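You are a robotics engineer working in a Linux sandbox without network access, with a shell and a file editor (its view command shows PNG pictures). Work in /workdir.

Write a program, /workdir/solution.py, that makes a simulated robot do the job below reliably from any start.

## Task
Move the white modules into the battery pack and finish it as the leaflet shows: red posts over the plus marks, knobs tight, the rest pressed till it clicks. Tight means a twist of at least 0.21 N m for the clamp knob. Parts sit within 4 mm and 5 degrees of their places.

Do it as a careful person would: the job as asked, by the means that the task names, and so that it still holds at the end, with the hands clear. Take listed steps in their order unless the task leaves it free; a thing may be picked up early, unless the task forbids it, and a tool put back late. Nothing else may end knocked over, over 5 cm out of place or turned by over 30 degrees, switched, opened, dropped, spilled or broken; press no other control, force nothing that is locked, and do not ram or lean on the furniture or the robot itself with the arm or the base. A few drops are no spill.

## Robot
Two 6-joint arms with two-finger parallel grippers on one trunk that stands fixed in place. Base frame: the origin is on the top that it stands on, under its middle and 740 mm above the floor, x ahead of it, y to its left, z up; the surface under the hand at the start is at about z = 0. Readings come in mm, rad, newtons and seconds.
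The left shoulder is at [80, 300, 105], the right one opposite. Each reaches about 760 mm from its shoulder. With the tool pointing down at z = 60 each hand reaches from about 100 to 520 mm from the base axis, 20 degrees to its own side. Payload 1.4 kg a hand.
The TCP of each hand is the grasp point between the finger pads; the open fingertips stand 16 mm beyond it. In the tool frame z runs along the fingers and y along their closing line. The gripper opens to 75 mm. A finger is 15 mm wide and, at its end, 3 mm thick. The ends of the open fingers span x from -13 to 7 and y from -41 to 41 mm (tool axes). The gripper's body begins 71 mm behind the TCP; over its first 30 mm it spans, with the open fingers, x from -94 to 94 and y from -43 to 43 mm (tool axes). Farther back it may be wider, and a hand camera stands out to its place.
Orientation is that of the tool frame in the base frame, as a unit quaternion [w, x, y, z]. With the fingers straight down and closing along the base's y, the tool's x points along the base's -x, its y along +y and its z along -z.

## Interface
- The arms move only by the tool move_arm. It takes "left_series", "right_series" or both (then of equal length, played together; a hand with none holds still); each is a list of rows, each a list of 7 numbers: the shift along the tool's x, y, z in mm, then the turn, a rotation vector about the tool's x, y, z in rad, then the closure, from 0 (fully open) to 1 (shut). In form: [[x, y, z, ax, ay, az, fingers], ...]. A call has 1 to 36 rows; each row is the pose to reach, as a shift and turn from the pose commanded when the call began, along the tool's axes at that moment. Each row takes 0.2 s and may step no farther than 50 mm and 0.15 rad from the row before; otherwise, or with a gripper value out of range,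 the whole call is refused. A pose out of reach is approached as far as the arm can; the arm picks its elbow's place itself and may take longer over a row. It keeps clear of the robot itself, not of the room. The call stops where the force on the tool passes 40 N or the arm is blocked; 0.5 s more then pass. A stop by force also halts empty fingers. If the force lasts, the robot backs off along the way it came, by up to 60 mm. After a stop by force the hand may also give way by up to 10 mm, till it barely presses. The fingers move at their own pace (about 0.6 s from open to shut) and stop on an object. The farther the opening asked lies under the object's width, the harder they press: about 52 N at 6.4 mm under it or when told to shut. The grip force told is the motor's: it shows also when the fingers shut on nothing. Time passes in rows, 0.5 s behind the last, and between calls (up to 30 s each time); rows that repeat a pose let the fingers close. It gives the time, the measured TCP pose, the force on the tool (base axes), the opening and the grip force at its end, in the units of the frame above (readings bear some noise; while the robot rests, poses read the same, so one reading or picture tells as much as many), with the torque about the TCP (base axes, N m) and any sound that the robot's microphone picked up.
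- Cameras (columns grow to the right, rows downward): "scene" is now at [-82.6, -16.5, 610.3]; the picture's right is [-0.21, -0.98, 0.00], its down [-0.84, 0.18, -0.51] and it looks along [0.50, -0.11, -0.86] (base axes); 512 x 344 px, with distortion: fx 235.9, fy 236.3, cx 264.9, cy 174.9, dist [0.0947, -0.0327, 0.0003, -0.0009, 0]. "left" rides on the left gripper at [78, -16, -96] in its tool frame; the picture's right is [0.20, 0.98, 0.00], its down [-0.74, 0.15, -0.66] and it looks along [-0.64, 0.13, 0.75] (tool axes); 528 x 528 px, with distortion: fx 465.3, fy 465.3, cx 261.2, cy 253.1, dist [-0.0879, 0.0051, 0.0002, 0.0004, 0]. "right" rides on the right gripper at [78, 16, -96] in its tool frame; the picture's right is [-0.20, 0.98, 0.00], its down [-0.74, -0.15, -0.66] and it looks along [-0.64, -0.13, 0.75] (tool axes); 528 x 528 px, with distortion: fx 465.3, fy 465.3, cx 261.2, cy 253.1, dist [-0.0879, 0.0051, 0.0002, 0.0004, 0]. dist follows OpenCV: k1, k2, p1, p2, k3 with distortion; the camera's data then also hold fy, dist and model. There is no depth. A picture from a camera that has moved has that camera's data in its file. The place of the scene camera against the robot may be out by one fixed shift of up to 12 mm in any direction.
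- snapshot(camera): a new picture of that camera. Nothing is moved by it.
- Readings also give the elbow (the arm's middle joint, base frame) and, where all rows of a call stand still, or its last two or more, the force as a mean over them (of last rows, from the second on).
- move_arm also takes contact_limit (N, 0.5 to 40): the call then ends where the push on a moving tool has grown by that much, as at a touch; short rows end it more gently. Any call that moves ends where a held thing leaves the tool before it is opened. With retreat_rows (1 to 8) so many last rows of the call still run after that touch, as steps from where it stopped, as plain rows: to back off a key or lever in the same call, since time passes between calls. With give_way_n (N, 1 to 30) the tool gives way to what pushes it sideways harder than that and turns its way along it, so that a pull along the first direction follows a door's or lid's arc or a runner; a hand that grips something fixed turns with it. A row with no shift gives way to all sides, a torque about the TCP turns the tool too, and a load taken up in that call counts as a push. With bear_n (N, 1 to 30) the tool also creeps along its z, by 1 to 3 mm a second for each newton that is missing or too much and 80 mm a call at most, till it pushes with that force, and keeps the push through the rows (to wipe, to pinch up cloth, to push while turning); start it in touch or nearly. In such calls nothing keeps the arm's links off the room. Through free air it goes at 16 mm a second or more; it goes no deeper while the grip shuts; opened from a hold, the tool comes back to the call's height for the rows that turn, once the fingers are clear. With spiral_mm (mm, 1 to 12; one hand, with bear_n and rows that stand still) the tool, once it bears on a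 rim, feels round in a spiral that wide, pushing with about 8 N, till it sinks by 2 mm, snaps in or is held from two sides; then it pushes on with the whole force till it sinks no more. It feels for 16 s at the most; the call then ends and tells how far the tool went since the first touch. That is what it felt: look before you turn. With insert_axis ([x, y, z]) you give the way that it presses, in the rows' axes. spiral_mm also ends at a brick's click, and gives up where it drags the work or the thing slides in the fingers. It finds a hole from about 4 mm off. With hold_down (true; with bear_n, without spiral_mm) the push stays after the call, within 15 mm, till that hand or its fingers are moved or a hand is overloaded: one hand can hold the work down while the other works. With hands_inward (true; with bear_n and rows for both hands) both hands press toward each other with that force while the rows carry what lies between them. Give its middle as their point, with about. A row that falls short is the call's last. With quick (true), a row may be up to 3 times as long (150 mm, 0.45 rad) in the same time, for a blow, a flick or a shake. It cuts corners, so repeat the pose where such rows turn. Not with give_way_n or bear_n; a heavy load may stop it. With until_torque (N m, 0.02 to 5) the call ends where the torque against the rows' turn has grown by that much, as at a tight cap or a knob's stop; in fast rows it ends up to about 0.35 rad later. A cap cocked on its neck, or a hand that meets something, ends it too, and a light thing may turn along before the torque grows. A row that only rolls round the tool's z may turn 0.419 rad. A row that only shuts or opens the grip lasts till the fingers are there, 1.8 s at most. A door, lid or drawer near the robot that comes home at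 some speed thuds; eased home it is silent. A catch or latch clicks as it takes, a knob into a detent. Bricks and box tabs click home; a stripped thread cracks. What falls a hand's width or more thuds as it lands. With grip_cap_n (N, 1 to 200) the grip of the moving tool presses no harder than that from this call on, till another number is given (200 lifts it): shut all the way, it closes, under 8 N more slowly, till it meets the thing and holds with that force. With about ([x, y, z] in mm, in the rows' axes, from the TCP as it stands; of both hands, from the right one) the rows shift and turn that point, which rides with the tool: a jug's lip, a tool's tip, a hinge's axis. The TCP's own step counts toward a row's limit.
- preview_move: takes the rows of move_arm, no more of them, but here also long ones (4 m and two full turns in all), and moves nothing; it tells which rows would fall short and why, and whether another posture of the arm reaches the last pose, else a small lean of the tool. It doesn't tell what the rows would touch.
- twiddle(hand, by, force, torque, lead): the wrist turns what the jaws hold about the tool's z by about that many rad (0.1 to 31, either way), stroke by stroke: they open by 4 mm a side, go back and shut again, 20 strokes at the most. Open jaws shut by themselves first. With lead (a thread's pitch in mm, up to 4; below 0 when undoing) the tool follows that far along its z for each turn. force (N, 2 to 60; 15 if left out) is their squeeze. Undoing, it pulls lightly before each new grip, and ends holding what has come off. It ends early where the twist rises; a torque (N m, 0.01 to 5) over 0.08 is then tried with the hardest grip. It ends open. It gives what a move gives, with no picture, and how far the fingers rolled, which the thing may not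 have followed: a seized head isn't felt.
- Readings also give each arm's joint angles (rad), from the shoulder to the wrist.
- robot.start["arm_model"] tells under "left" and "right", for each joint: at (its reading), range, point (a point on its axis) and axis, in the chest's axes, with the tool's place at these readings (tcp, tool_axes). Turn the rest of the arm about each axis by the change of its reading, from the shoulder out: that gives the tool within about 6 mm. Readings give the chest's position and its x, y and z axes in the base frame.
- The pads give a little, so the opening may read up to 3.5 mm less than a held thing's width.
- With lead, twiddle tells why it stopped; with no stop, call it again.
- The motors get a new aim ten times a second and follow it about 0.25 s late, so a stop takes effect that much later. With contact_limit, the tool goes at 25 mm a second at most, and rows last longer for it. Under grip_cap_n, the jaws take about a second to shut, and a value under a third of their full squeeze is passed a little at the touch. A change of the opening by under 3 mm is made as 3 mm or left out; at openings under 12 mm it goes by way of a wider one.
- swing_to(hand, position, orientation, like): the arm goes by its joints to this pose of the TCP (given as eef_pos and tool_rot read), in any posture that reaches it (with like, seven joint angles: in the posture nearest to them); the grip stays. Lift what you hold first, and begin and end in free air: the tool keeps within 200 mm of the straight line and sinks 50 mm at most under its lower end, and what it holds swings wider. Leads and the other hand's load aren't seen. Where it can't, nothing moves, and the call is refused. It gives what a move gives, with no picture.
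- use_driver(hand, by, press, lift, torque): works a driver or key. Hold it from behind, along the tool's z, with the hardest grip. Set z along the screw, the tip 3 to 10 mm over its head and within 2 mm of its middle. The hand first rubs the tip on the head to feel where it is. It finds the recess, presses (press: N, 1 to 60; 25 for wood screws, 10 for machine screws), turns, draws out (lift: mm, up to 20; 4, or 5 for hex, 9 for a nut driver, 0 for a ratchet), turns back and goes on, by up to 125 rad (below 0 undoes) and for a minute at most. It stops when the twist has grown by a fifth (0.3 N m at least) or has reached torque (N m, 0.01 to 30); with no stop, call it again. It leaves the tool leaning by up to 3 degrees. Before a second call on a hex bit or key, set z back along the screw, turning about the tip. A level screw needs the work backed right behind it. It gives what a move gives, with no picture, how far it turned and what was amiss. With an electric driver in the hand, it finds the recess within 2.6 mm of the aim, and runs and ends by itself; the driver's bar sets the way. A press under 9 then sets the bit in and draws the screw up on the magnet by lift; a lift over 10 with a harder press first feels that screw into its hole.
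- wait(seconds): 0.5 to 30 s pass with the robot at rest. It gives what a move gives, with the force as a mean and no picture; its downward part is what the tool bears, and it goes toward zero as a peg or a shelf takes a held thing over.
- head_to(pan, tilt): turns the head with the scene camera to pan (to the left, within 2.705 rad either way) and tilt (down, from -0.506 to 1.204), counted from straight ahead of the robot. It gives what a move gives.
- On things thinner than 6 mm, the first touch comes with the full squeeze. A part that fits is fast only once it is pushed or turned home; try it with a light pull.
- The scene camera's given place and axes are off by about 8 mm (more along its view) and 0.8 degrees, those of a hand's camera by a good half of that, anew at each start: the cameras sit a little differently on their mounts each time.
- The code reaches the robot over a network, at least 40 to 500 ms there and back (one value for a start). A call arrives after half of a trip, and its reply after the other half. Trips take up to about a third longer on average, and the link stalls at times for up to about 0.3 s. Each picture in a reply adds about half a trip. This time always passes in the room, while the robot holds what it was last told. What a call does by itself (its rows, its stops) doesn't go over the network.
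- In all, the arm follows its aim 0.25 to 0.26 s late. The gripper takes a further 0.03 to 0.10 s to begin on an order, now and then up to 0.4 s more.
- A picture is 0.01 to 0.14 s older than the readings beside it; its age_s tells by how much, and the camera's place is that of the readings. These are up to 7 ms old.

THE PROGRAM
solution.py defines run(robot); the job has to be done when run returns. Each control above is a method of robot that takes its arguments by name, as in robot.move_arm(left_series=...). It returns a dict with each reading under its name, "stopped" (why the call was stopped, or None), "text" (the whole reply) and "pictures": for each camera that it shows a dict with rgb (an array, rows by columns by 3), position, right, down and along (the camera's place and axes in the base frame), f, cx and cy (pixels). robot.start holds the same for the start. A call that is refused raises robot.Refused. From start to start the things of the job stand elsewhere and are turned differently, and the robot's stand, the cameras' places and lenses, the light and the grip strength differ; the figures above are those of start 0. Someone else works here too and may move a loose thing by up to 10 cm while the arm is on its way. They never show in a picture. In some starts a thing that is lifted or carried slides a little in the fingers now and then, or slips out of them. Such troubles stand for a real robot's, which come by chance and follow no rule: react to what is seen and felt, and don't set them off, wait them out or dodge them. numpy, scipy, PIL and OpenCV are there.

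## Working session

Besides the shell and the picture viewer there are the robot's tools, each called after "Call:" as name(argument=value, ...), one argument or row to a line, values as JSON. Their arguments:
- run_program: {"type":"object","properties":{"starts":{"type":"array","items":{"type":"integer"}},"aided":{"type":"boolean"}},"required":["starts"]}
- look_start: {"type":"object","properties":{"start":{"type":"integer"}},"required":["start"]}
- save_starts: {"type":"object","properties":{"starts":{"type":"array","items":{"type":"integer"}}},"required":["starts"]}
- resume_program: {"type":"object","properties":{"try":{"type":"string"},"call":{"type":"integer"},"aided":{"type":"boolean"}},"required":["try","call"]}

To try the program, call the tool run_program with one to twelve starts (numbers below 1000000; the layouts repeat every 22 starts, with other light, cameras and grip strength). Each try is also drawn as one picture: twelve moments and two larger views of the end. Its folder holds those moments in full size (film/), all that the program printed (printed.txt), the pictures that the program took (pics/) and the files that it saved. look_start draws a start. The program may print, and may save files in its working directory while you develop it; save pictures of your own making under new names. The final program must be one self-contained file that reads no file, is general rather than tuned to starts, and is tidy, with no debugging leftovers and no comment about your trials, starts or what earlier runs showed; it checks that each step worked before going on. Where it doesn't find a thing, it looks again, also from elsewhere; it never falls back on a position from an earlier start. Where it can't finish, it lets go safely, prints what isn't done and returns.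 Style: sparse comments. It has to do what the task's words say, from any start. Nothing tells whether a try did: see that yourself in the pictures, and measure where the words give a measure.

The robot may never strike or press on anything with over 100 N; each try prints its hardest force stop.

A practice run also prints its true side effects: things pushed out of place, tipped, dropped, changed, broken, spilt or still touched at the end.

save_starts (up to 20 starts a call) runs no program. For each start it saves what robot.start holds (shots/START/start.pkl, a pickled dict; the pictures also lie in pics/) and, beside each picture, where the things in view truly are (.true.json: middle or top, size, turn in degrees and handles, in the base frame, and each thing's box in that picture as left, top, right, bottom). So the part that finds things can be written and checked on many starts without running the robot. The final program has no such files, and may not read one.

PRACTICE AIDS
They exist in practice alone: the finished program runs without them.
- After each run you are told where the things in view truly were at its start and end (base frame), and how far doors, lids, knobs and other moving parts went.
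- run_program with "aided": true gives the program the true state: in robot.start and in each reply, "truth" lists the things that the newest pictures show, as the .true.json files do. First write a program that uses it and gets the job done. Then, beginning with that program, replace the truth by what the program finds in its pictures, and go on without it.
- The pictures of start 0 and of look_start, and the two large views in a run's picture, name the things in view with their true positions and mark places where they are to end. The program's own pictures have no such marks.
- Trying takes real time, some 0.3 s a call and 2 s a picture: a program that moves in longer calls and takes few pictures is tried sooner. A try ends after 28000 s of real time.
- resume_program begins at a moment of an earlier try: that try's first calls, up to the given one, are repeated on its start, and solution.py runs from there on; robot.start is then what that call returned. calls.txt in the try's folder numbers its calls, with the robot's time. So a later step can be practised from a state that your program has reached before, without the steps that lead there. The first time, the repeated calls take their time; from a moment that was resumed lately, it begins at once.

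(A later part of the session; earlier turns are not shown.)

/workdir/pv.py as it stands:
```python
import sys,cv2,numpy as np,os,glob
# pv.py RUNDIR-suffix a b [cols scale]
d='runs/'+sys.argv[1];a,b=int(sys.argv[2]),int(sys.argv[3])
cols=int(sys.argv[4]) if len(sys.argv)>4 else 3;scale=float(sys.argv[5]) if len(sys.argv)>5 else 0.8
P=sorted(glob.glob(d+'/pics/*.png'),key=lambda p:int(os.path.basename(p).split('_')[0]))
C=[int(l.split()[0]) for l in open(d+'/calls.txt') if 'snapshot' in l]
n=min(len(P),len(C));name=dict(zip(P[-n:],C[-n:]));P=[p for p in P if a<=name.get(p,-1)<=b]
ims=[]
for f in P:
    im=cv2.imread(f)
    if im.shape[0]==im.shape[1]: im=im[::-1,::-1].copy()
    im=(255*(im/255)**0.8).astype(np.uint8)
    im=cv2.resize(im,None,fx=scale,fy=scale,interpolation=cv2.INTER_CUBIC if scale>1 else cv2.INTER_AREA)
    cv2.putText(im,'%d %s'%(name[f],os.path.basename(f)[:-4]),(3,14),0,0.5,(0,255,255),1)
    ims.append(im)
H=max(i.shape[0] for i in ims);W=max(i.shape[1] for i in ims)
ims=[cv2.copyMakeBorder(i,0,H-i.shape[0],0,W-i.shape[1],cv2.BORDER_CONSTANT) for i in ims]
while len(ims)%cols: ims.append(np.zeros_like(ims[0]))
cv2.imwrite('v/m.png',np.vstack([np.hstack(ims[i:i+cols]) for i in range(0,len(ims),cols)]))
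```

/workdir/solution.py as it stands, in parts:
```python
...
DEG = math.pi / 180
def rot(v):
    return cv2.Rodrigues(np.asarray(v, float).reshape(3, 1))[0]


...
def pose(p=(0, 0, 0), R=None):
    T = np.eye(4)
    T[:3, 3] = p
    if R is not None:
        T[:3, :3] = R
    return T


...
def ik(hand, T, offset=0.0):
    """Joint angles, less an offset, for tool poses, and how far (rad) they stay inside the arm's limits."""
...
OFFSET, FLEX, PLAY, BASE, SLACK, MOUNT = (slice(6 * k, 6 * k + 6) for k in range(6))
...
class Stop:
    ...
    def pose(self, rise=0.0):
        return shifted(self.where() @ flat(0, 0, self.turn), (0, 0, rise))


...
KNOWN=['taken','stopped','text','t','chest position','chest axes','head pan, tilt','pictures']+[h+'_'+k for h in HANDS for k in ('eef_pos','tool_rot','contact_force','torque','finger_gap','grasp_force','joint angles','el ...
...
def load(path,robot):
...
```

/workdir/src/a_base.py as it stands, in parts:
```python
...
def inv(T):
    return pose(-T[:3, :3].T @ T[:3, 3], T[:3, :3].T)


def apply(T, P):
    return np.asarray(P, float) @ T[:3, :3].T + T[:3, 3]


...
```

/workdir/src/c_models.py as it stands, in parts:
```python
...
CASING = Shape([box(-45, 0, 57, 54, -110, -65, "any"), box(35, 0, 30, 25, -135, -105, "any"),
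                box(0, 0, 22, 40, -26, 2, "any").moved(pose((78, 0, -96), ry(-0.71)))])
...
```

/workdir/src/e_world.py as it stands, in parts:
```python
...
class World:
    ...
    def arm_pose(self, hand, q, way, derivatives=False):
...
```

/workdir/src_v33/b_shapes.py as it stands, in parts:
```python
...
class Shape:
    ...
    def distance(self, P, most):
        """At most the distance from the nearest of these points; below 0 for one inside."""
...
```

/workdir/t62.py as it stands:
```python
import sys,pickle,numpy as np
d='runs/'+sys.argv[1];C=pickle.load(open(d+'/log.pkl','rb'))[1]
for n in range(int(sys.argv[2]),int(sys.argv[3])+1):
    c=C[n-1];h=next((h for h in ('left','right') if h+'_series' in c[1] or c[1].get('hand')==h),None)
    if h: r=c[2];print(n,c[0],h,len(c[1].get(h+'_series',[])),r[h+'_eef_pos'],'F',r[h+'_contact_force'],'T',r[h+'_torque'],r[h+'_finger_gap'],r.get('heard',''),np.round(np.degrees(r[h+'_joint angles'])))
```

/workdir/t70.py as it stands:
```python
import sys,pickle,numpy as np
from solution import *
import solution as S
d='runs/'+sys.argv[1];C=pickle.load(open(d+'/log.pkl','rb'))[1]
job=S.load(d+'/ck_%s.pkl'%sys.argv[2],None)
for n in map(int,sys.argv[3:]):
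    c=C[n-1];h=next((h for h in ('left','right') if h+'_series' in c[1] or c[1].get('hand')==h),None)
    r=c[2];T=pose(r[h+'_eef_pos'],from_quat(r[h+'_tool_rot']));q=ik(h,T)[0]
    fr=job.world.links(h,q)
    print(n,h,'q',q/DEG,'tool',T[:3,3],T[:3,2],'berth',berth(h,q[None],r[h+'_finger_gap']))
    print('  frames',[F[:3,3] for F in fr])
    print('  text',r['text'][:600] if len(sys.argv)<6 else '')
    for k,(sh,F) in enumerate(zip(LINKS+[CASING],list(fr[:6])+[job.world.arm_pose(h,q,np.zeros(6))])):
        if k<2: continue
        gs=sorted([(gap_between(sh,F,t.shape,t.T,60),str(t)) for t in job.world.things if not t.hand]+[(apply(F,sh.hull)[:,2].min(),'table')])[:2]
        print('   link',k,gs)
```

```bash
cd /workdir && export OMP_NUM_THREADS=1 OPENBLAS_NUM_THREADS=1; cat >> t70.py <<'E'
    Tt=job.world.arm_pose(h,q,np.zeros(6))
    for t in job.world.things:
        if t.hand: continue
        P=apply(inv(Tt)@t.T,t.shape.corners)
        dd=CASING.distance(P,60)
        if dd.min()<25: print('   ',t,'tool coords',P[np.argsort(dd)[:4]],np.sort(dd)[:4])
E
python t70.py 036_start93 557 558 560 565 566| grep -v text; python t70.py 035_start68 717 728 729 730 731 | grep -v text; python t70.py 036_start94 337 339 340 341 341 | grep -v text; python t62.py 036_start94 337 343; sed -n 1,169p src/b_shapes.py
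```

```text
558 right q [ 36.4   3.7 126.9  76.7  13.  -25.5] tool [ 190.3 -273.4   66.9] [-0.2 -0.4 -0.9] berth [36.6]
  frames [array([  60., -300.,  105.]), array([  76.1, -288.1,  105. ]), array([  90.8, -277.3,  368.4]), array([ 272.6, -143.5,  255.9]), array([ 244.5, -164.2,  190.6]), array([ 244.5, -164.2,  190.6]), array([ 185.8, -271.2,   69.5])]
   link 2 [(60, 'black cap'), (60, 'busbar link')]
   link 3 [(np.float64(33.763085697504906), 'clamp knob'), (np.float64(46.4441302309517), 'module')]
   link 4 [(np.float64(35.763085697504906), 'clamp knob'), (np.float64(46.63694579186554), 'module')]
   link 5 [(np.float64(21.351224576251123), 'clamp knob'), (np.float64(30.412121506126), 'clamp frame')]
   link 6 [(np.float64(4.483154464493268), 'clamp knob'), (np.float64(8.14130871694644), 'clamp frame')]
728 left q [-90.5   6.  142.3  32.8 -49.1  91.4] tool [212.6  73.1  40.9] [ 0.8  0.  -0.7] berth [25.5]
  frames [array([ 60., 300., 105.]), array([ 60.1, 280. , 105. ]), array([ 60.2, 252.8, 367.6]), array([ 60.9,  73.9, 189.7]), array([ 60.9,  72.3, 115.8]), array([ 60.9,  72.3, 115.8]), array([214.4,  70.2,  38.2])]
   link 2 [(60, 'black cap'), (60, 'busbar link')]
   link 3 [(60, 'black cap'), (60, 'busbar link')]
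   link 4 [(60, 'black cap'), (60, 'busbar link')]
   link 5 [(np.float64(42.27399804421769), 'table'), (60, 'black cap')]
   link 6 [(np.float64(5.074592788952181), 'table'), (60, 'black cap')]
339 left q [ -61.7   40.4   29.    75.3    2.9 -108. ] tool [ 275.4 -206.4  261.9] [ 0.2 -0.5 -0.8] berth [85.4]
  frames [array([ 60., 300., 105.]), array([ 69.5, 282.4, 105. ]), array([150.5, 132.9, 306.9]), array([249.8, -50.5, 448.9]), array([266.5, -81.4, 383.8]), array([266.5, -81.4, 383.8]), array([ 269. , -182. ,  244.3])]
   link 2 [(60, 'black cap'), (60, 'busbar link')]
   link 3 [(60, 'black cap'), (60, 'busbar link')]
   link 4 [(60, 'black cap'), (60, 'busbar link')]
   link 5 [(60, 'black cap'), (60, 'busbar link')]
   link 6 [(60, 'black cap'), (60, 'busbar link')]
338 move_arm right 28 [131.8, -622.3, 378.3] F [-0.4, -1.1, 1.8] T [0.03, 0.06, -0.04] 48.3  [-77.  -3.   0.  57.  74.  91.   0.]
339 move_arm left 36 [275.4, -206.4, 261.9] F [-1.1, 3.6, -4.6] T [-0.66, -0.38, -0.08] 48.3  [ 62.  41.   0.  29.  75.  87. 108.]
340 move_arm left 9 [297.1, -243.5, 122.3] F [-4.5, 8.6, -6.9] T [-1.05, -0.49, -0.03] 48.3  [ 62.  56.   0.  28.  70.  87. 108.]
341 move_arm left 5 [300.2, -245.5, 123.7] F [-8.0, 14.4, -6.8] T [-0.17, -0.11, 0.03] 48.3  [ 62.  56.   0.  29.  69.  88. 108.]
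342 move_arm left 8 [297.4, -237.9, 179.9] F [-1.3, 3.1, -2.8] T [-0.01, -0.03, -0.04] 48.3  [ 61.  49.   0.  31.  69.  88. 108.]
343 move_arm left 36 [128.6, 620.2, 372.1] F [1.7, 2.8, 5.2] T [-0.01, -0.03, 0.02] 48.3  [-78.  -3.   0.  57.  75.  90.  -0.]


# Shapes: unions of convex solids, each lofted through rings of corners.

# name: hue (deg), its half width, least and most saturation, least and most brightness (the table's is 1)
COLOURS = {
    "any": (0, 180, 0, 9, 0, 9),
    "table": (141, 10, 0.21, 0.46, 0.3, 1.7),
    "sky": (158, 8, 0.62, 2.5, 0.55, 2.0),
    "orange": (-41, 13, 0.55, 2.5, 0.4, 1.9),
    "red": (3, 10, 0.5, 2.5, 0.4, 1.6),
    "green": (-159, 17, 0.48, 2.5, 0.25, 1.4),
    "brass": (-78, 10, 0.38, 1.2, 0.45, 1.9),
    "copper": (-36, 14, 0.28, 1.0, 0.35, 1.9),
    "white": (0, 180, 0, 0.09, 0.65, 3.0),
    "paper": (0, 180, 0, 0.17, 0.9, 3.0),
    "steel": (0, 180, 0, 0.08, 0.65, 3.0),
    "shiny": (0, 180, 0, 0.18, 0.25, 3.0),
    "dark": (0, 180, 0, 0.17, 0.0, 0.75),
}
COLOUR_NAMES = list(COLOURS)
ANY, TABLE = 0, 1
METALS = [COLOUR_NAMES.index(name) for name in ("brass", "copper")]
SHADE = np.array([{"dark": -1, "white": 1, "steel": 1}.get(name, 0) for name in COLOURS])


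class Solid:
    def __init__(self, rings, colour, rims=True, ribs=True, edges=True, bulk=True):
        """rims, ribs: whether the creases along and across the rings show; bulk: whether things can run into it."""
        rings = np.asarray(rings, float)
        m, n = rings.shape[:2]
        self.corners = rings.reshape(-1, 3)
        self.colour, self.bulk = COLOUR_NAMES.index(colour), bulk
        k = np.arange(n)
        nxt = (k + 1) % n
        sides = np.cross(rings[1:, nxt] - rings[:-1], rings[1:] - rings[:-1, nxt]).reshape(-1, 3)
        ends = [np.cross(r, r[nxt]).sum(0) for r in (rings[0], rings[-1])]
        normals = np.vstack([sides, ends])
        normals /= np.linalg.norm(normals, axis=1, keepdims=True)
        on = np.vstack([rings[:-1].reshape(-1, 3), rings[0, 0], rings[-1, 0]])
        normals *= np.sign(np.sum(normals * (on - self.corners.mean(0)), axis=1, keepdims=True))
        self.planes = np.column_stack([normals, np.sum(normals * on, axis=1)])
        low, top, rows = (m - 1) * n, (m - 1) * n + 1, []
        thin = np.linalg.norm(rings[-1, 0] - rings[0, 0]) < 0.2
        for j in range(m - 1 if thin else 0, m):
            rows += [(j * n + i, j * n + nxt[i], (j - 1) * n + i if j else low, j * n + i if j < m - 1 else top, rims)
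                     for i in k]
        for j in range(0 if thin else m - 1):
            rows += [(j * n + i, (j + 1) * n + i, j * n + (i - 1) % n, j * n + i, ribs) for i in k]
        self.wires = np.array(rows, int)[:, :2]
        self.edges = np.array(rows if edges else [], int).reshape(-1, 5)

    def moved(self, T):
        self.corners = apply(T, self.corners)
        normals = self.planes[:, :3] @ T[:3, :3].T
        self.planes = np.column_stack([normals, self.planes[:, 3] + normals @ T[:3, 3]])
        return self


def oblong(x0, x1, y0, y1, z, cut=0.0):
    if cut:
        return [(x0 + cut, y0, z), (x1 - cut, y0, z), (x1, y0 + cut, z), (x1, y1 - cut, z),
                (x1 - cut, y1, z), (x0 + cut, y1, z), (x0, y1 - cut, z), (x0, y0 + cut, z)]
    return [(x0, y0, z), (x1, y0, z), (x1, y1, z), (x0, y1, z)]


def box(x, y, hx, hy, z0, z1, colour, bevel=0.0, **kw):
    rings = [oblong(x - hx, x + hx, y - hy, y + hy, z) for z in (z0, z1 - bevel)]
    if bevel:
        rings.append(oblong(x - hx + bevel, x + hx - bevel, y - hy + bevel, y + hy - bevel, z1))
    return Solid(rings, colour, **kw)


def pillow(x, y, hx, hy, z0, z1, colour, radius, **kw):
    c = 0.586 * radius
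    rings = [oblong(x - hx + i, x + hx - i, y - hy + i, y + hy - i, z, c - 0.586 * i)
             for z, i in ((z0, c), (z0 + c, 0), (z1 - c, 0), (z1, c))]
    return Solid(rings, colour, rims=False, ribs=False, **kw)


def turned(x, y, profile, colour, n=16, **kw):
    a = np.arange(n) * 2 * math.pi / n
    grow = 1.0 if n < 12 else 2 / (1 + math.cos(math.pi / n))
    rings = [np.column_stack([x + grow * r * np.cos(a), y + grow * r * np.sin(a), z + 0 * a]) for r, z in profile]
    return Solid(rings, colour, **{"ribs": False, **kw})


def mark(x, y, hx, hy, z, colour):
    return box(x, y, hx, hy, z - 0.05, z + 0.05, colour, bulk=False)


def dot(x, y, r, z, colour):
    return turned(x, y, ((r, z - 0.05), (r, z + 0.05)), colour, bulk=False)


def socket(x, y, hx, hy, wall, z0, z1, colour, bevel=1.5):
    walls = []
    for s in (-1, 1):
        for outer, inner in (((x + s * hx, y, 0, hy), (-s * wall, 0)), ((x, y + s * hy, hx, 0), (0, -s * wall))):
            cx, cy, ax, ay = outer
            rings = []
            for z, part in ((z0, 1.0), (z1 - bevel, 1.0), (z1, 1 - bevel / wall)):
                xs = sorted((cx - ax, cx + ax + part * inner[0]))
                ys = sorted((cy - ay, cy + ay + part * inner[1]))
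                rings.append(oblong(*xs, *ys, z))
            walls.append(Solid(rings, colour))
    return walls


class Shape:
    def __init__(self, solids):
        self.solids = solids
        corner_at = np.cumsum([0] + [len(s.corners) for s in solids])
        face_at = np.cumsum([0] + [len(s.planes) for s in solids])
        self.corners = np.vstack([s.corners for s in solids])
        self.planes = np.vstack([s.planes for s in solids])
        self.solid_of_face = np.repeat(np.arange(len(solids)), np.diff(face_at))
        self.edges = np.vstack([s.edges + (c, c, f, f, 0) for s, c, f in zip(solids, corner_at, face_at)])
        self.colours = np.array([s.colour for s in solids])
        self.low, self.high = self.corners.min(0), self.corners.max(0)
        self.middle = (self.low + self.high) / 2
        self.radius = float(np.linalg.norm(self.corners - self.middle, axis=1).max())
        self.hull = self.corners[ConvexHull(self.corners).vertices]

    def cast(self, eye, rays):
        """For rays from eye (shape's frame): the inverse depth of the first hit, 0 for a miss, and its solid."""
        den = self.planes[:, 3] - self.planes[:, :3] @ eye
        den[np.abs(den) < 1e-3] = 1e-3
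        slopes = (self.planes[:, :3] / den[:, None]).astype(np.float32)
        rays = rays.astype(np.float32)
        front = den < 0
        ids, first = np.unique(self.solid_of_face[front], return_index=True)
        back = ~front & np.isin(self.solid_of_face, ids)
        if not len(ids):
            return np.zeros(len(rays)), np.zeros(len(rays), int)
        enter = np.minimum.reduceat(slopes[front] @ rays.T, first)
        leave = np.maximum.reduceat(slopes[back] @ rays.T, np.unique(self.solid_of_face[back], return_index=True)[1])
        enter[enter < np.maximum(leave, 0)] = 0
        best = enter.argmax(0)
        return enter[best, np.arange(len(rays))], ids[best]

    def body(self):
        """Points along the edges of the bulky solids, these solids' planes, and where each solid's planes begin."""
        solids, points = [s for s in self.solids if s.bulk], []
        for solid in solids:
            for a, b in solid.corners[solid.wires]:
                points.append(np.linspace(a, b, int(np.linalg.norm(b - a) / 7) + 2))
        points = np.vstack(points)
        points = points[np.unique(np.round(points / 1.5), axis=0, return_index=True)[1]]
        return points, np.vstack([s.planes for s in solids]), np.cumsum([0] + [len(s.planes) for s in solids[:-1]])

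    def distance(self, P, most):
        """At most the distance from the nearest of these points; below 0 for one inside."""
        P = P[np.all((P > self.low - most) & (P < self.high + most), axis=1)]
        if not len(P):
            return most
        _, planes, first = self.body
        return min(most, np.maximum.reduceat(planes[:, :3] @ P.T - planes[:, 3:], first).min())


def gap_between(a, A, b, B, most):
    if np.linalg.norm(apply(A, a.middle) - apply(B, b.middle)) > a.radius + b.radius + most:
        return most
    M = inv(A) @ B
    hull = apply(M, b.hull)
    if np.any(hull.min(0) > a.high + most) or np.any(hull.max(0) < a.low - most):
        return most
    return min(a.distance(apply(M, b.body[0]), most), b.distance(apply(inv(M), a.body[0]), most))Traceback (most recent call last):
  File "/workdir/t70.py", line 22, in <module>
    if dd.min()<25: print('   ',t,'tool coords',P[np.argsort(dd)[:4]],np.sort(dd)[:4])
       ^^^^^^
AttributeError: 'int' object has no attribute 'min'
Traceback (most recent call last):
  File "/workdir/t70.py", line 22, in <module>
    if dd.min()<25: print('   ',t,'tool coords',P[np.argsort(dd)[:4]],np.sort(dd)[:4])
       ^^^^^^
AttributeError: 'int' object has no attribute 'min'
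Traceback (most recent call last):
  File "/workdir/t70.py", line 22, in <module>
    if dd.min()<25: print('   ',t,'tool coords',P[np.argsort(dd)[:4]],np.sort(dd)[:4])
       ^^^^^^
AttributeError: 'int' object has no attribute 'min'
```

```bash
cd /workdir && export OMP_NUM_THREADS=1 OPENBLAS_NUM_THREADS=1; sed -i 's/dd=CASING.distance(P,60)/dd=np.array([CASING.distance(p[None],60) for p in P])/' t70.py; python t70.py 036_start93 557 558 560 565 566| grep -v "text\|frames"; python t70.py 035_start68 717 728 729 730 731 | grep -v "text"; cat src/e_world.py | sed -n 1,140p
```

```text
558 right q [ 36.4   3.7 126.9  76.7  13.  -25.5] tool [ 190.3 -273.4   66.9] [-0.2 -0.4 -0.9] berth [36.6]
   link 2 [(60, 'black cap'), (60, 'busbar link')]
   link 3 [(np.float64(33.763085697504906), 'clamp knob'), (np.float64(46.4441302309517), 'module')]
   link 4 [(np.float64(35.763085697504906), 'clamp knob'), (np.float64(46.63694579186554), 'module')]
   link 5 [(np.float64(21.351224576251123), 'clamp knob'), (np.float64(30.412121506126), 'clamp frame')]
   link 6 [(np.float64(4.483154464493268), 'clamp knob'), (np.float64(8.14130871694644), 'clamp frame')]
    clamp frame tool coords [[-110.1  -26.6  -73.1]
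 [-114.1  -26.5  -66.2]
 [-131.7   -6.5  -85.7]
 [-131.7   -6.5  -85.7]] [ 8.1 12.1 29.7 29.7]
    clamp knob tool coords [[-106.5  -33.5 -107.4]
 [-107.2  -42.8 -107.8]
 [-110.7  -25.5 -109.8]
 [-112.4  -49.8 -110.9]] [ 4.5  5.2  8.7 10.4]
560 right q [ 35.4   2.5 132.9  68.8  14.  -27.8] tool [ 189.6 -281.7   42.2] [-0.2 -0.4 -0.9] berth [30.9]
   link 2 [(60, 'black cap'), (60, 'busbar link')]
   link 3 [(np.float64(27.34709678907741), 'clamp knob'), (np.float64(38.62406887913332), 'clamp frame')]
   link 4 [(np.float64(26.675664845244697), 'clamp knob'), (np.float64(36.54632898688202), 'module')]
   link 5 [(np.float64(17.363961761664967), 'clamp frame'), (np.float64(19.109993580197873), 'clamp knob')]
   link 6 [(np.float64(5.865935330335873), 'clamp frame'), (np.float64(9.408576154989333), 'clamp knob')]
    chassis tool coords [[-126.5  -38.3 -112.1]
 [-126.6  -39.5 -112.1]
 [-126.9  -37.2 -112.3]
 [-127.   -38.5 -113.4]] [24.5 24.6 24.9 25. ]
    cooling spacer tool coords [[-126.3   11.8  -91.9]
 [-127.8   13.1  -92.7]
 [-129.     8.   -93.2]
 [-132.4    3.   -94.9]] [24.3 25.8 27.  30.4]
    clamp frame tool coords [[-107.9  -27.   -93.5]
 [-111.6  -26.8  -86.4]
 [-130.1   -7.5 -105.7]
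 [-130.1   -7.5 -105.7]] [ 5.9  9.6 28.1 28.1]
    clamp knob tool coords [[-112.   -34.6 -115.3]
 [-112.6  -43.9 -115.4]
 [-116.4  -26.7 -117.7]
 [-117.9  -51.1 -118.1]] [10.  10.6 14.4 15.9]
565 right q [ 35.4   1.  135.6  63.7  14.2 -28.4] tool [ 193.7 -279.9   29.7] [-0.1 -0.4 -0.9] berth [24.4]
   link 2 [(60, 'black cap'), (60, 'busbar link')]
   link 3 [(np.float64(29.026107258159325), 'clamp knob'), (np.float64(36.2494168266912), 'clamp frame')]
   link 4 [(np.float64(28.975215419509276), 'clamp knob'), (np.float64(33.670449313648724), 'module')]
   link 5 [(np.float64(16.89257049837977), 'clamp frame'), (np.float64(19.6880911487393), 'clamp knob')]
   link 6 [(np.float64(3.0644157215636483), 'clamp frame'), (np.float64(8.558418208412562), 'clamp knob')]
    chassis tool coords [[-122.6   17.5  -65.8]
 [-123.4   17.6  -64. ]
 [-123.5   24.   -55.1]
 [-124.3   24.1  -53.3]] [20.6 21.4 21.5 22.3]
    cooling spacer tool coords [[-123.2   12.   -94.8]
 [-124.8   13.2  -95.6]
 [-126.     8.1  -95.9]
 [-129.6    3.1  -97.2]] [21.2 22.8 24.  27.6]
    clamp frame tool coords [[-105.1  -27.   -96.3]
 [-108.3  -26.6  -89. ]
 [-127.9   -7.8 -107.8]
 [-127.9   -7.8 -107.8]] [ 3.1  6.3 25.9 25.9]
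    clamp knob tool coords [[-110.6  -35.2 -117.6]
 [-111.1  -44.6 -117.4]
 [-115.1  -27.4 -120. ]
 [-116.6  -51.8 -119.5]] [ 8.6  9.1 13.1 14.6]
566 right q [ 35.5   0.9 135.4  63.6  14.3 -28.3] tool [ 194.7 -279.    30.2] [-0.1 -0.4 -0.9] berth [24.7]
   link 2 [(60, 'black cap'), (60, 'busbar link')]
   link 3 [(np.float64(28.276082108436576), 'clamp knob'), (np.float64(36.923875342001935), 'clamp frame')]
   link 4 [(np.float64(28.27257655777354), 'clamp knob'), (np.float64(34.99246402363025), 'module')]
   link 5 [(np.float64(16.125720317218452), 'clamp frame'), (np.float64(18.784011226556654), 'clamp knob')]
   link 6 [(np.float64(2.5542280752705437), 'clamp frame'), (np.float64(8.14121935255902), 'clamp knob')]
    chassis tool coords [[-121.9   17.8  -64.5]
 [-122.7   17.9  -62.7]
 [-122.8   24.4  -53.8]
 [-123.6   24.5  -52. ]] [19.9 20.7 20.8 21.6]
    cooling spacer tool coords [[-122.7   12.2  -93.5]
 [-124.3   13.4  -94.2]
 [-125.5    8.2  -94.5]
 [-129.     3.3  -95.8]] [20.7 22.3 23.5 27. ]
    clamp frame tool coords [[-104.6  -26.8  -94.8]
 [-107.8  -26.4  -87.6]
 [-127.5   -7.6 -106.3]
 [-127.5   -7.6 -106.3]] [ 2.6  5.8 25.5 25.5]
    clamp knob tool coords [[-110.1  -35.2 -116.1]
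 [-110.7  -44.5 -115.8]
 [-114.7  -27.4 -118.5]
 [-116.2  -51.7 -117.9]] [ 8.1  8.7 12.7 14.2]
728 left q [-90.5   6.  142.3  32.8 -49.1  91.4] tool [212.6  73.1  40.9] [ 0.8  0.  -0.7] berth [25.5]
  frames [array([ 60., 300., 105.]), array([ 60.1, 280. , 105. ]), array([ 60.2, 252.8, 367.6]), array([ 60.9,  73.9, 189.7]), array([ 60.9,  72.3, 115.8]), array([ 60.9,  72.3, 115.8]), array([214.4,  70.2,  38.2])]
   link 2 [(60, 'black cap'), (60, 'busbar link')]
   link 3 [(60, 'black cap'), (60, 'busbar link')]
   link 4 [(60, 'black cap'), (60, 'busbar link')]
   link 5 [(np.float64(42.27399804421769), 'table'), (60, 'black cap')]
   link 6 [(np.float64(5.074592788952181), 'table'), (60, 'black cap')]
729 left q [-93.1   2.7 137.2  48.3 -49.   84.6] tool [202.7  81.3  72. ] [ 0.8  0.1 -0.6] berth [28.7]
  frames [array([ 60., 300., 105.]), array([ 59.2, 280. , 105. ]), array([ 58.7, 268. , 368.7]), array([ 50.3,  65.2, 219. ]), array([ 50.6,  72.7, 145.4]), array([ 50.6,  72.7, 145.4]), array([204.2,  78.5,  68.2])]
   link 2 [(60, 'black cap'), (60, 'busbar link')]
   link 3 [(60, 'black cap'), (60, 'busbar link')]
   link 4 [(60, 'black cap'), (60, 'busbar link')]
   link 5 [(60, 'black cap'), (60, 'busbar link')]
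   link 6 [(np.float64(33.12968975011926), 'table'), (60, 'black cap')]
730 left q [-92.9   2.8 137.2  48.1 -49.1  84.7] tool [203.5  81.1  72. ] [ 0.8  0.1 -0.6] berth [28.7]
  frames [array([ 60., 300., 105.]), array([ 59.2, 280. , 105. ]), array([ 58.8, 267.6, 368.7]), array([ 51. ,  64.9, 218.8]), array([ 51.3,  72.3, 145.1]), array([ 51.3,  72.3, 145.1]), array([205. ,  78.3,  68.2])]
   link 2 [(60, 'black cap'), (60, 'busbar link')]
   link 3 [(60, 'black cap'), (60, 'busbar link')]
   link 4 [(60, 'black cap'), (60, 'busbar link')]
   link 5 [(60, 'black cap'), (60, 'busbar link')]
   link 6 [(np.float64(32.97332507577609), 'table'), (60, 'black cap')]
731 left q [-92.8   2.9 137.   48.3 -49.1  84.5] tool [203.7  81.2  72. ] [ 0.8  0.1 -0.6] berth [28.4]
  frames [array([ 60., 300., 105.]), array([ 59.3, 280. , 105. ]), array([ 58.8, 267. , 368.7]), array([ 51.2,  64.3, 218.7]), array([ 51.5,  72. , 145.1]), array([ 51.5,  72. , 145.1]), array([205.2,  78.4,  68.2])]
   link 2 [(60, 'black cap'), (60, 'busbar link')]
   link 3 [(60, 'black cap'), (60, 'busbar link')]
   link 4 [(60, 'black cap'), (60, 'busbar link')]
   link 5 [(60, 'black cap'), (60, 'busbar link')]
   link 6 [(np.float64(32.89661685354988), 'table'), (60, 'black cap')]


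# What is believed about the arms' errors, the cameras and the things: one Kalman filter.

TOLD_MOUNT = {"left": pose((78.3, -16.15, -95.4), rot((-0.5997, -0.4876, 1.3035))),
              "right": pose((78.1, 16.2, -97.9), rot((-0.5147, -0.6328, 1.6893)))}
OFFSET, FLEX, PLAY, BASE, SLACK, MOUNT = (slice(6 * k, 6 * k + 6) for k in range(6))
ARM_MEAN = np.concatenate([np.zeros(6), np.array([0, 0.04, -0.04, 0.42, 0.55, 0]) * DEG,
                           np.array([-0.18, -0.05, 0, -0.07, -0.13, -0.09]) * DEG, spread((0, 0, -1.3), (0, -1, 0)), np.zeros(12)])
ARM_SD = np.concatenate([np.array([0.7, 0.7, 0.7, 2.4, 1.6, 3.2]) * DEG, np.array([0, 0.05, 0.06, 0.15, 0.15, 0]) * DEG,
                         np.full(6, 0.06 * DEG), spread((9, 4, 2.5), (0.4, 0.5, 0)), spread(0.35, 0.09), spread(3.5, 0.3)])
ON_TABLE = spread((60, 60, 0.15), (0.1, 0.1, 15))
LYING = spread((60, 60, 0.8), (2.5, 2.5, 15))


class Thing:
    def __init__(self, kind, T, at):
        self.kind, self.shape, self.T, self.at = kind, kind.shape, T, at
        self.hand, self.width = None, 0.0
        self.loose, self.fallen = kind.mass > 0, False
        self.support = self.setbacks = self.unseen = 0

    def __repr__(self):
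        return self.kind.name


class Posture:
    """An arm as it is read: its joints, the way each moved last, the finger gap and the force that it exerts."""

    def __init__(self, hand):
        self.hand, self.q, self.way, self.gap, self.push = hand, np.zeros(6), np.zeros(6), 75.0, np.zeros(6)
        self.held = None
        self.seen_at = None

    def weight(self, frames):
        torque = own_weight(frames)
        if self.held:
            centre = apply(frames[-1] @ self.held.T, self.held.shape.middle)
            torque = torque + torque_of(frames, centre, np.array([0, 0, -9.81 * self.held.kind.mass]))
        return torque


class World:
    def __init__(self):
        self.arms = {hand: Posture(hand) for hand in HANDS}
        self.at = {"left": slice(0, 36), "right": slice(36, 72), "scene": slice(72, 78)}
        self.x = np.concatenate([ARM_MEAN, ARM_MEAN, np.zeros(6)])
        self.x[self.at["right"]][MOUNT][2] = 2.5
        self.P = np.diag(np.concatenate([ARM_SD, ARM_SD, spread(10, 0.7)]) ** 2)
        self.head, self.things, self.spare = None, [], []
        self.rng = np.random.default_rng(0)

    def all(self, kind):
        return [thing for thing in self.things if thing.kind is kind]

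    def add(self, kind, T, sd, like=None):
        if not self.spare:
            self.spare.append(slice(len(self.P), len(self.P) + 6))
            self.P = np.pad(self.P, (0, 6))
        thing = Thing(kind, T, self.spare.pop())
        self.things.append(thing)
        self.define(thing, T, sd, like)
        return thing

    def remove(self, thing):
        self.things.remove(thing)
        self.spare.append(thing.at)

    def define(self, thing, T, sd, like=None):
        """Sets a thing's pose anew; like, a pose and its derivatives, is what it stands or hangs on."""
        thing.T = T
        J = np.zeros((6, len(self.P)))
        if like is not None:
            J[:, :like[1].shape[1]] = lever(T[:3, 3] - like[0][:3, 3]) @ like[1]
        JP = J @ self.P
        self.P[thing.at], self.P[:, thing.at] = JP, JP.T
        self.P[thing.at, thing.at] = JP @ J.T + np.diag(sd ** 2)

    def loosen(self, at, sd, arm=np.zeros(3)):
        self.P[at, at] += lever(arm) @ np.diag(sd ** 2) @ lever(arm).T

    def shake(self, things, shift):
        """Allows for things having slid by that much on the table, all together."""
        J = np.zeros((len(self.P), 6))
        for thing in things:
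            J[thing.at] = lever(thing.T[:3, 3] - things[0].T[:3, 3]) * spread((shift, shift, 0), (0, 0, shift / 4))
        self.P += J @ J.T

    def attach(self, thing, hand, grasp):
        """Hands a thing over to the fingers, which centre it and square it up as they shut."""
        (T, JT), (W, JW) = self.tool(hand, True), self.place(thing)
        kept = np.array([1, 0, 1, 0, 1, 0])
        off = kept * difference(inv(T) @ W @ grasp.T, np.eye(4))
        J = kept[:, None] * (both_turned(T).T @ (lever(T[:3, 3] - W[:3, 3]) @ JW - JT))
        thing.hand, thing.width, self.arms[hand].held = hand, grasp.width, thing
        thing.setbacks = thing.unseen = 0
        self.define(thing, nudged(np.eye(4), off) @ inv(grasp.T), np.zeros(6), (np.eye(4), J))
        self.loosen(thing.at, spread((0.6, 0.4, 0.6), (0.7, 1.5, 0.7)), thing.T[:3, 3])

    def detach(self, thing, T, sd, like):
        self.arms[thing.hand].held, thing.hand = None, None
        self.define(thing, T, sd, like)

    def arm_pose(self, hand, q, way, derivatives=False):
        x, arm = self.x[self.at[hand]], self.arms[hand]
        weight = arm.weight(chain(hand, q)) - arm.push
        frames = chain(hand, q + x[OFFSET] + x[FLEX] * weight + x[PLAY] * way)
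        foot = pose(arm_foot(hand))
        base = nudged(foot, x[BASE]) @ inv(foot)
        T = nudged(base @ frames[-1], x[SLACK])
        if not derivatives:
            return T
        J, joints = np.zeros((6, len(self.P))), both_turned(base) @ jacobian(frames)
        J[:, self.at[hand]][:, :30] = np.hstack([joints, joints * weight, joints * way, lever(T[:3, 3] - foot[:3, 3]), np.eye(6)])
        return T, J

    def tool(self, hand, derivatives=False):
        return self.arm_pose(hand, self.arms[hand].q, self.arms[hand].way, derivatives)

    def joints_for(self, hand, T, way):
        """The readings at which the tool truly stands at T."""
        q = within_limits(self.rough_joints(hand, T)[0])
        for _ in range(2):
            q = reach(hand, T @ inv(self.arm_pose(hand, q, way)) @ fk(hand, q))
        return q

    def rough_joints(self, hand, tools):
        """Roughly the readings for one or many poses of the tool, and how far they stay inside the arm's limits."""
        x, foot = self.x[self.at[hand]], pose(arm_foot(hand))
        return ik(hand, foot @ inv(nudged(foot, x[BASE])) @ tools, x[OFFSET])

    def links(self, hand, q):
        return chain(hand, q + self.x[self.at[hand]][OFFSET])

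    def riding(self, hand, local, at):
        T, J = self.tool(hand, True)
        J = lever(T[:3, :3] @ local[:3, 3]) @ J
        J[:, at] += both_turned(T)
        return T @ local, J
```

```bash
cd /workdir && ls runs/035_start68/film | head -20; python pv.py 035_start68 718 740 4 0.7
```

```text
00_0s.png
01_57s.png
02_111s.png
03_181s.png
04_287s.png
05_444s.png
06_697s.png
07_862s.png
08_1070s.png
09_1333s.png
10_1643s.png
11_1990s.png
```

View /workdir/v/m.png

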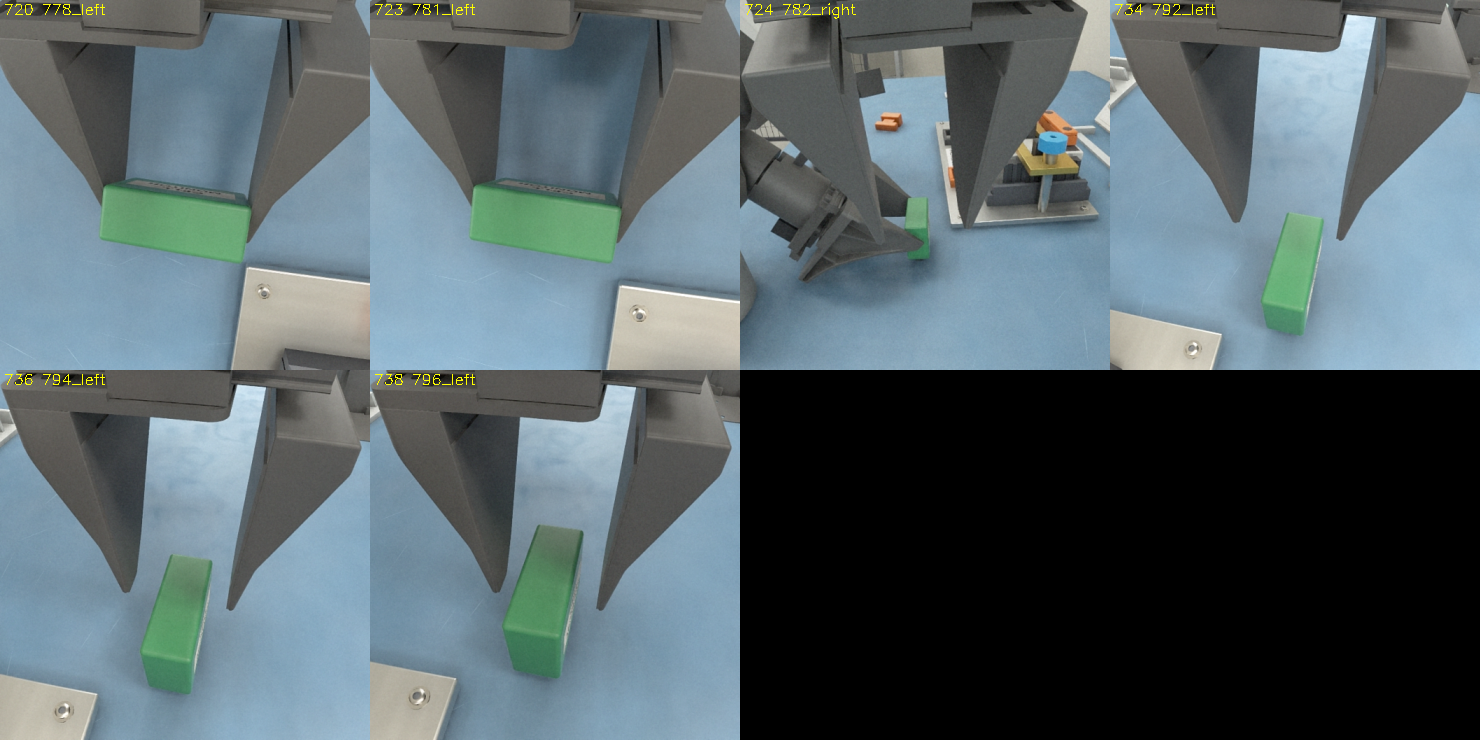

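View /workdir/runs/036_start94/film.png

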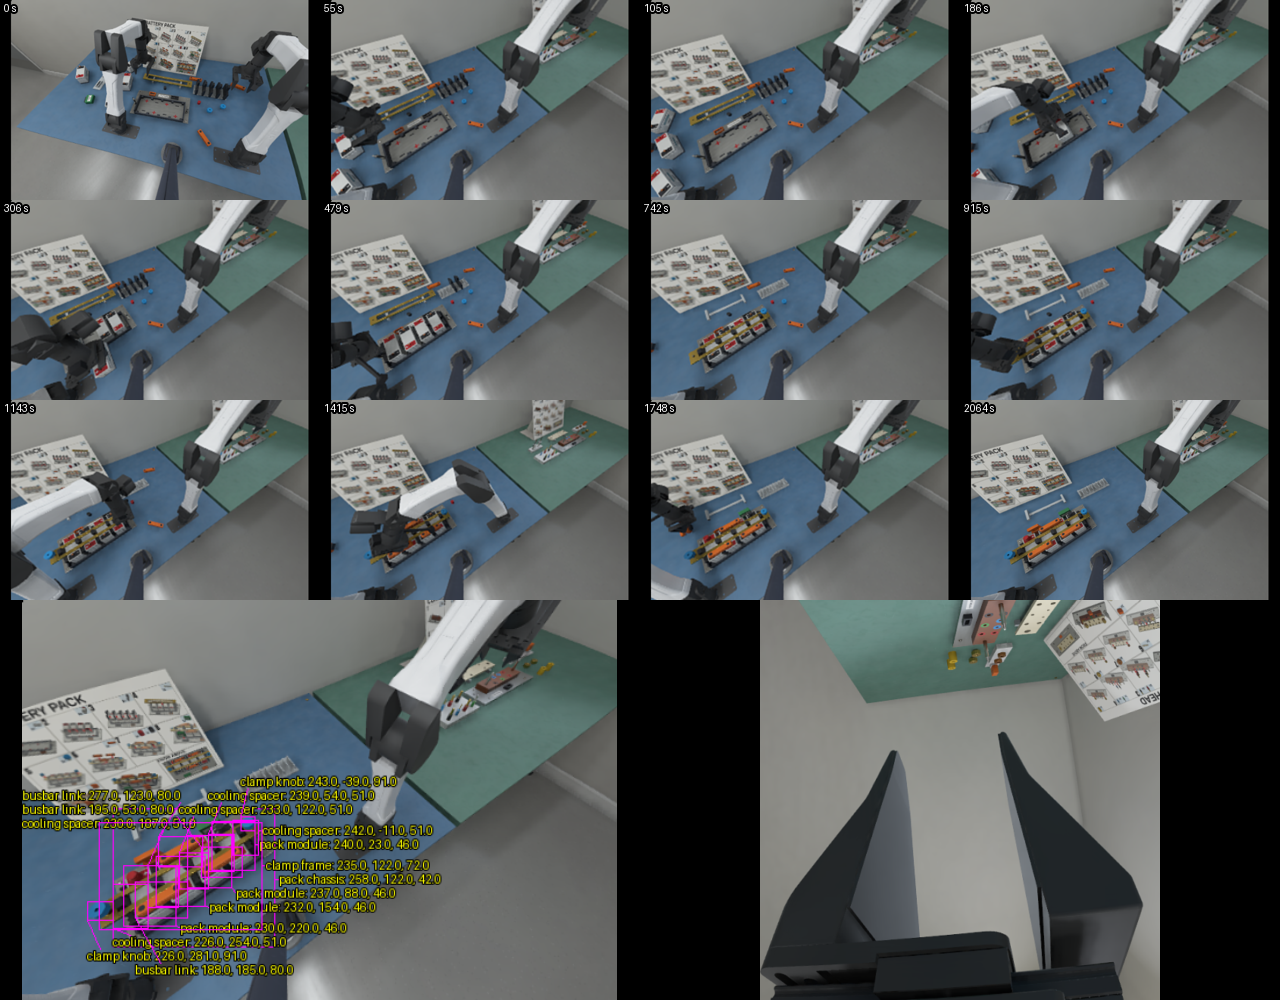

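```bash
cd /workdir && export OMP_NUM_THREADS=1 OPENBLAS_NUM_THREADS=1; cat > t71.py <<'E'
import sys,pickle,numpy as np
from solution import *
import solution as S
d='runs/036_start94';C=pickle.load(open(d+'/log.pkl','rb'))[1]
job=S.load(d+'/ck_337.pkl',None)
h='left';cmd=job.arms[h].command
print(job.world.x[job.world.at[h]][OFFSET]/DEG)
for n in (339,340,341):
    rows=C[n-1][1][h+'_series']
    Ts=[cmd@pose(r[:3],rot(r[3:6])) for r in rows]
    for T in Ts[::3]+[Ts[-1]]: print(n,T[:3,3],ik(h,T)[0]/DEG)
    cmd=Ts[-1]
    r=C[n-1][2];print('read',r[h+'_eef_pos'],np.degrees(r[h+'_joint angles']),r['t'],[k for k in r if k not in KNOWN])
E
python t71.py
```

```text
[ 0.1 -0.3  0.4  6.9 -1.7  1. ]
339 [149.6 619.1 373.4] [75.3 -1.7 55.7 75.9  1.3 -2.5]
339 [231.2 594.1 372.3] [ 62.3   1.   52.8  77.2   1.5 -13.9]
339 [314.1 543.9 372. ] [ 47.7   4.1  49.5  78.5   1.7 -25.2]
339 [382.2 471.8 372.1] [ 33.1   7.1  46.2  79.8   1.9 -36.6]
339 [430.  382.5 372.5] [ 18.4  10.2  42.9  81.1   2.1 -48. ]
339 [453.3 281.6 372.8] [  3.8  13.2  39.6  82.4   2.3 -59.3]
339 [449.6 175.9 372.9] [-10.8  16.2  36.3  83.7   2.5 -70.7]
339 [418.2  72.7 372.5] [-25.5  19.3  33.   85.    2.6 -82.1]
339 [360.3 -20.9 371.4] [-40.1  22.3  29.7  86.4   2.8 -93.5]
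339 [278.9 -98.3 369.2] [ -54.7   25.3   26.4   87.7    3.  -104.8]
339 [ 231.2 -130.2  366.2] [ -62.    26.9   25.2   87.7    3.1 -108.9]
339 [ 245.6 -157.5  304.7] [ -62.    34.6   25.2   87.7    3.1 -108.6]
339 [ 256.1 -177.3  239.9] [ -62.    42.2   25.2   87.7    3.1 -108.6]
read [275.4, -206.4, 261.9] [ 61.7  40.6   0.   28.7  75.4  87.  107.9] 726.5 ["left joints allow a turn about the tool's z of"]
340 [ 259.8 -184.3  206.6] [ -62.    46.1   25.2   87.7    3.1 -108.6]
340 [ 264.6 -193.3  110.6] [ -62.    56.9   25.2   87.7    3.1 -108.6]
340 [ 264.5 -193.1   87.9] [ -62.    59.5   25.2   87.7    3.1 -108.6]
340 [ 271.9 -190.5  105.1] [ -61.5   57.2   25.6   87.2    2.  -107.9]
read [297.1, -243.5, 122.3] [ 61.6  56.5   0.   28.2  70.5  87.2 108. ] 728.8 ["left joints allow a turn about the tool's z of"]
341 [ 284.2 -217.   116.4] [ -61.6   56.6   26.5   79.3    2.4 -108. ]
341 [ 296.6 -243.4  127.6] [ -61.7   56.1   28.1   70.6    2.7 -108.1]
341 [ 296.6 -243.4  127.6] [ -61.7   56.1   28.1   70.6    2.7 -108.1]
read [300.2, -245.5, 123.7] [ 61.6  56.1   0.   29.1  69.1  87.7 108. ] 730.4 ['left_mean force', 'right_mean force', "left joints allow a turn about the tool's z of"]
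```

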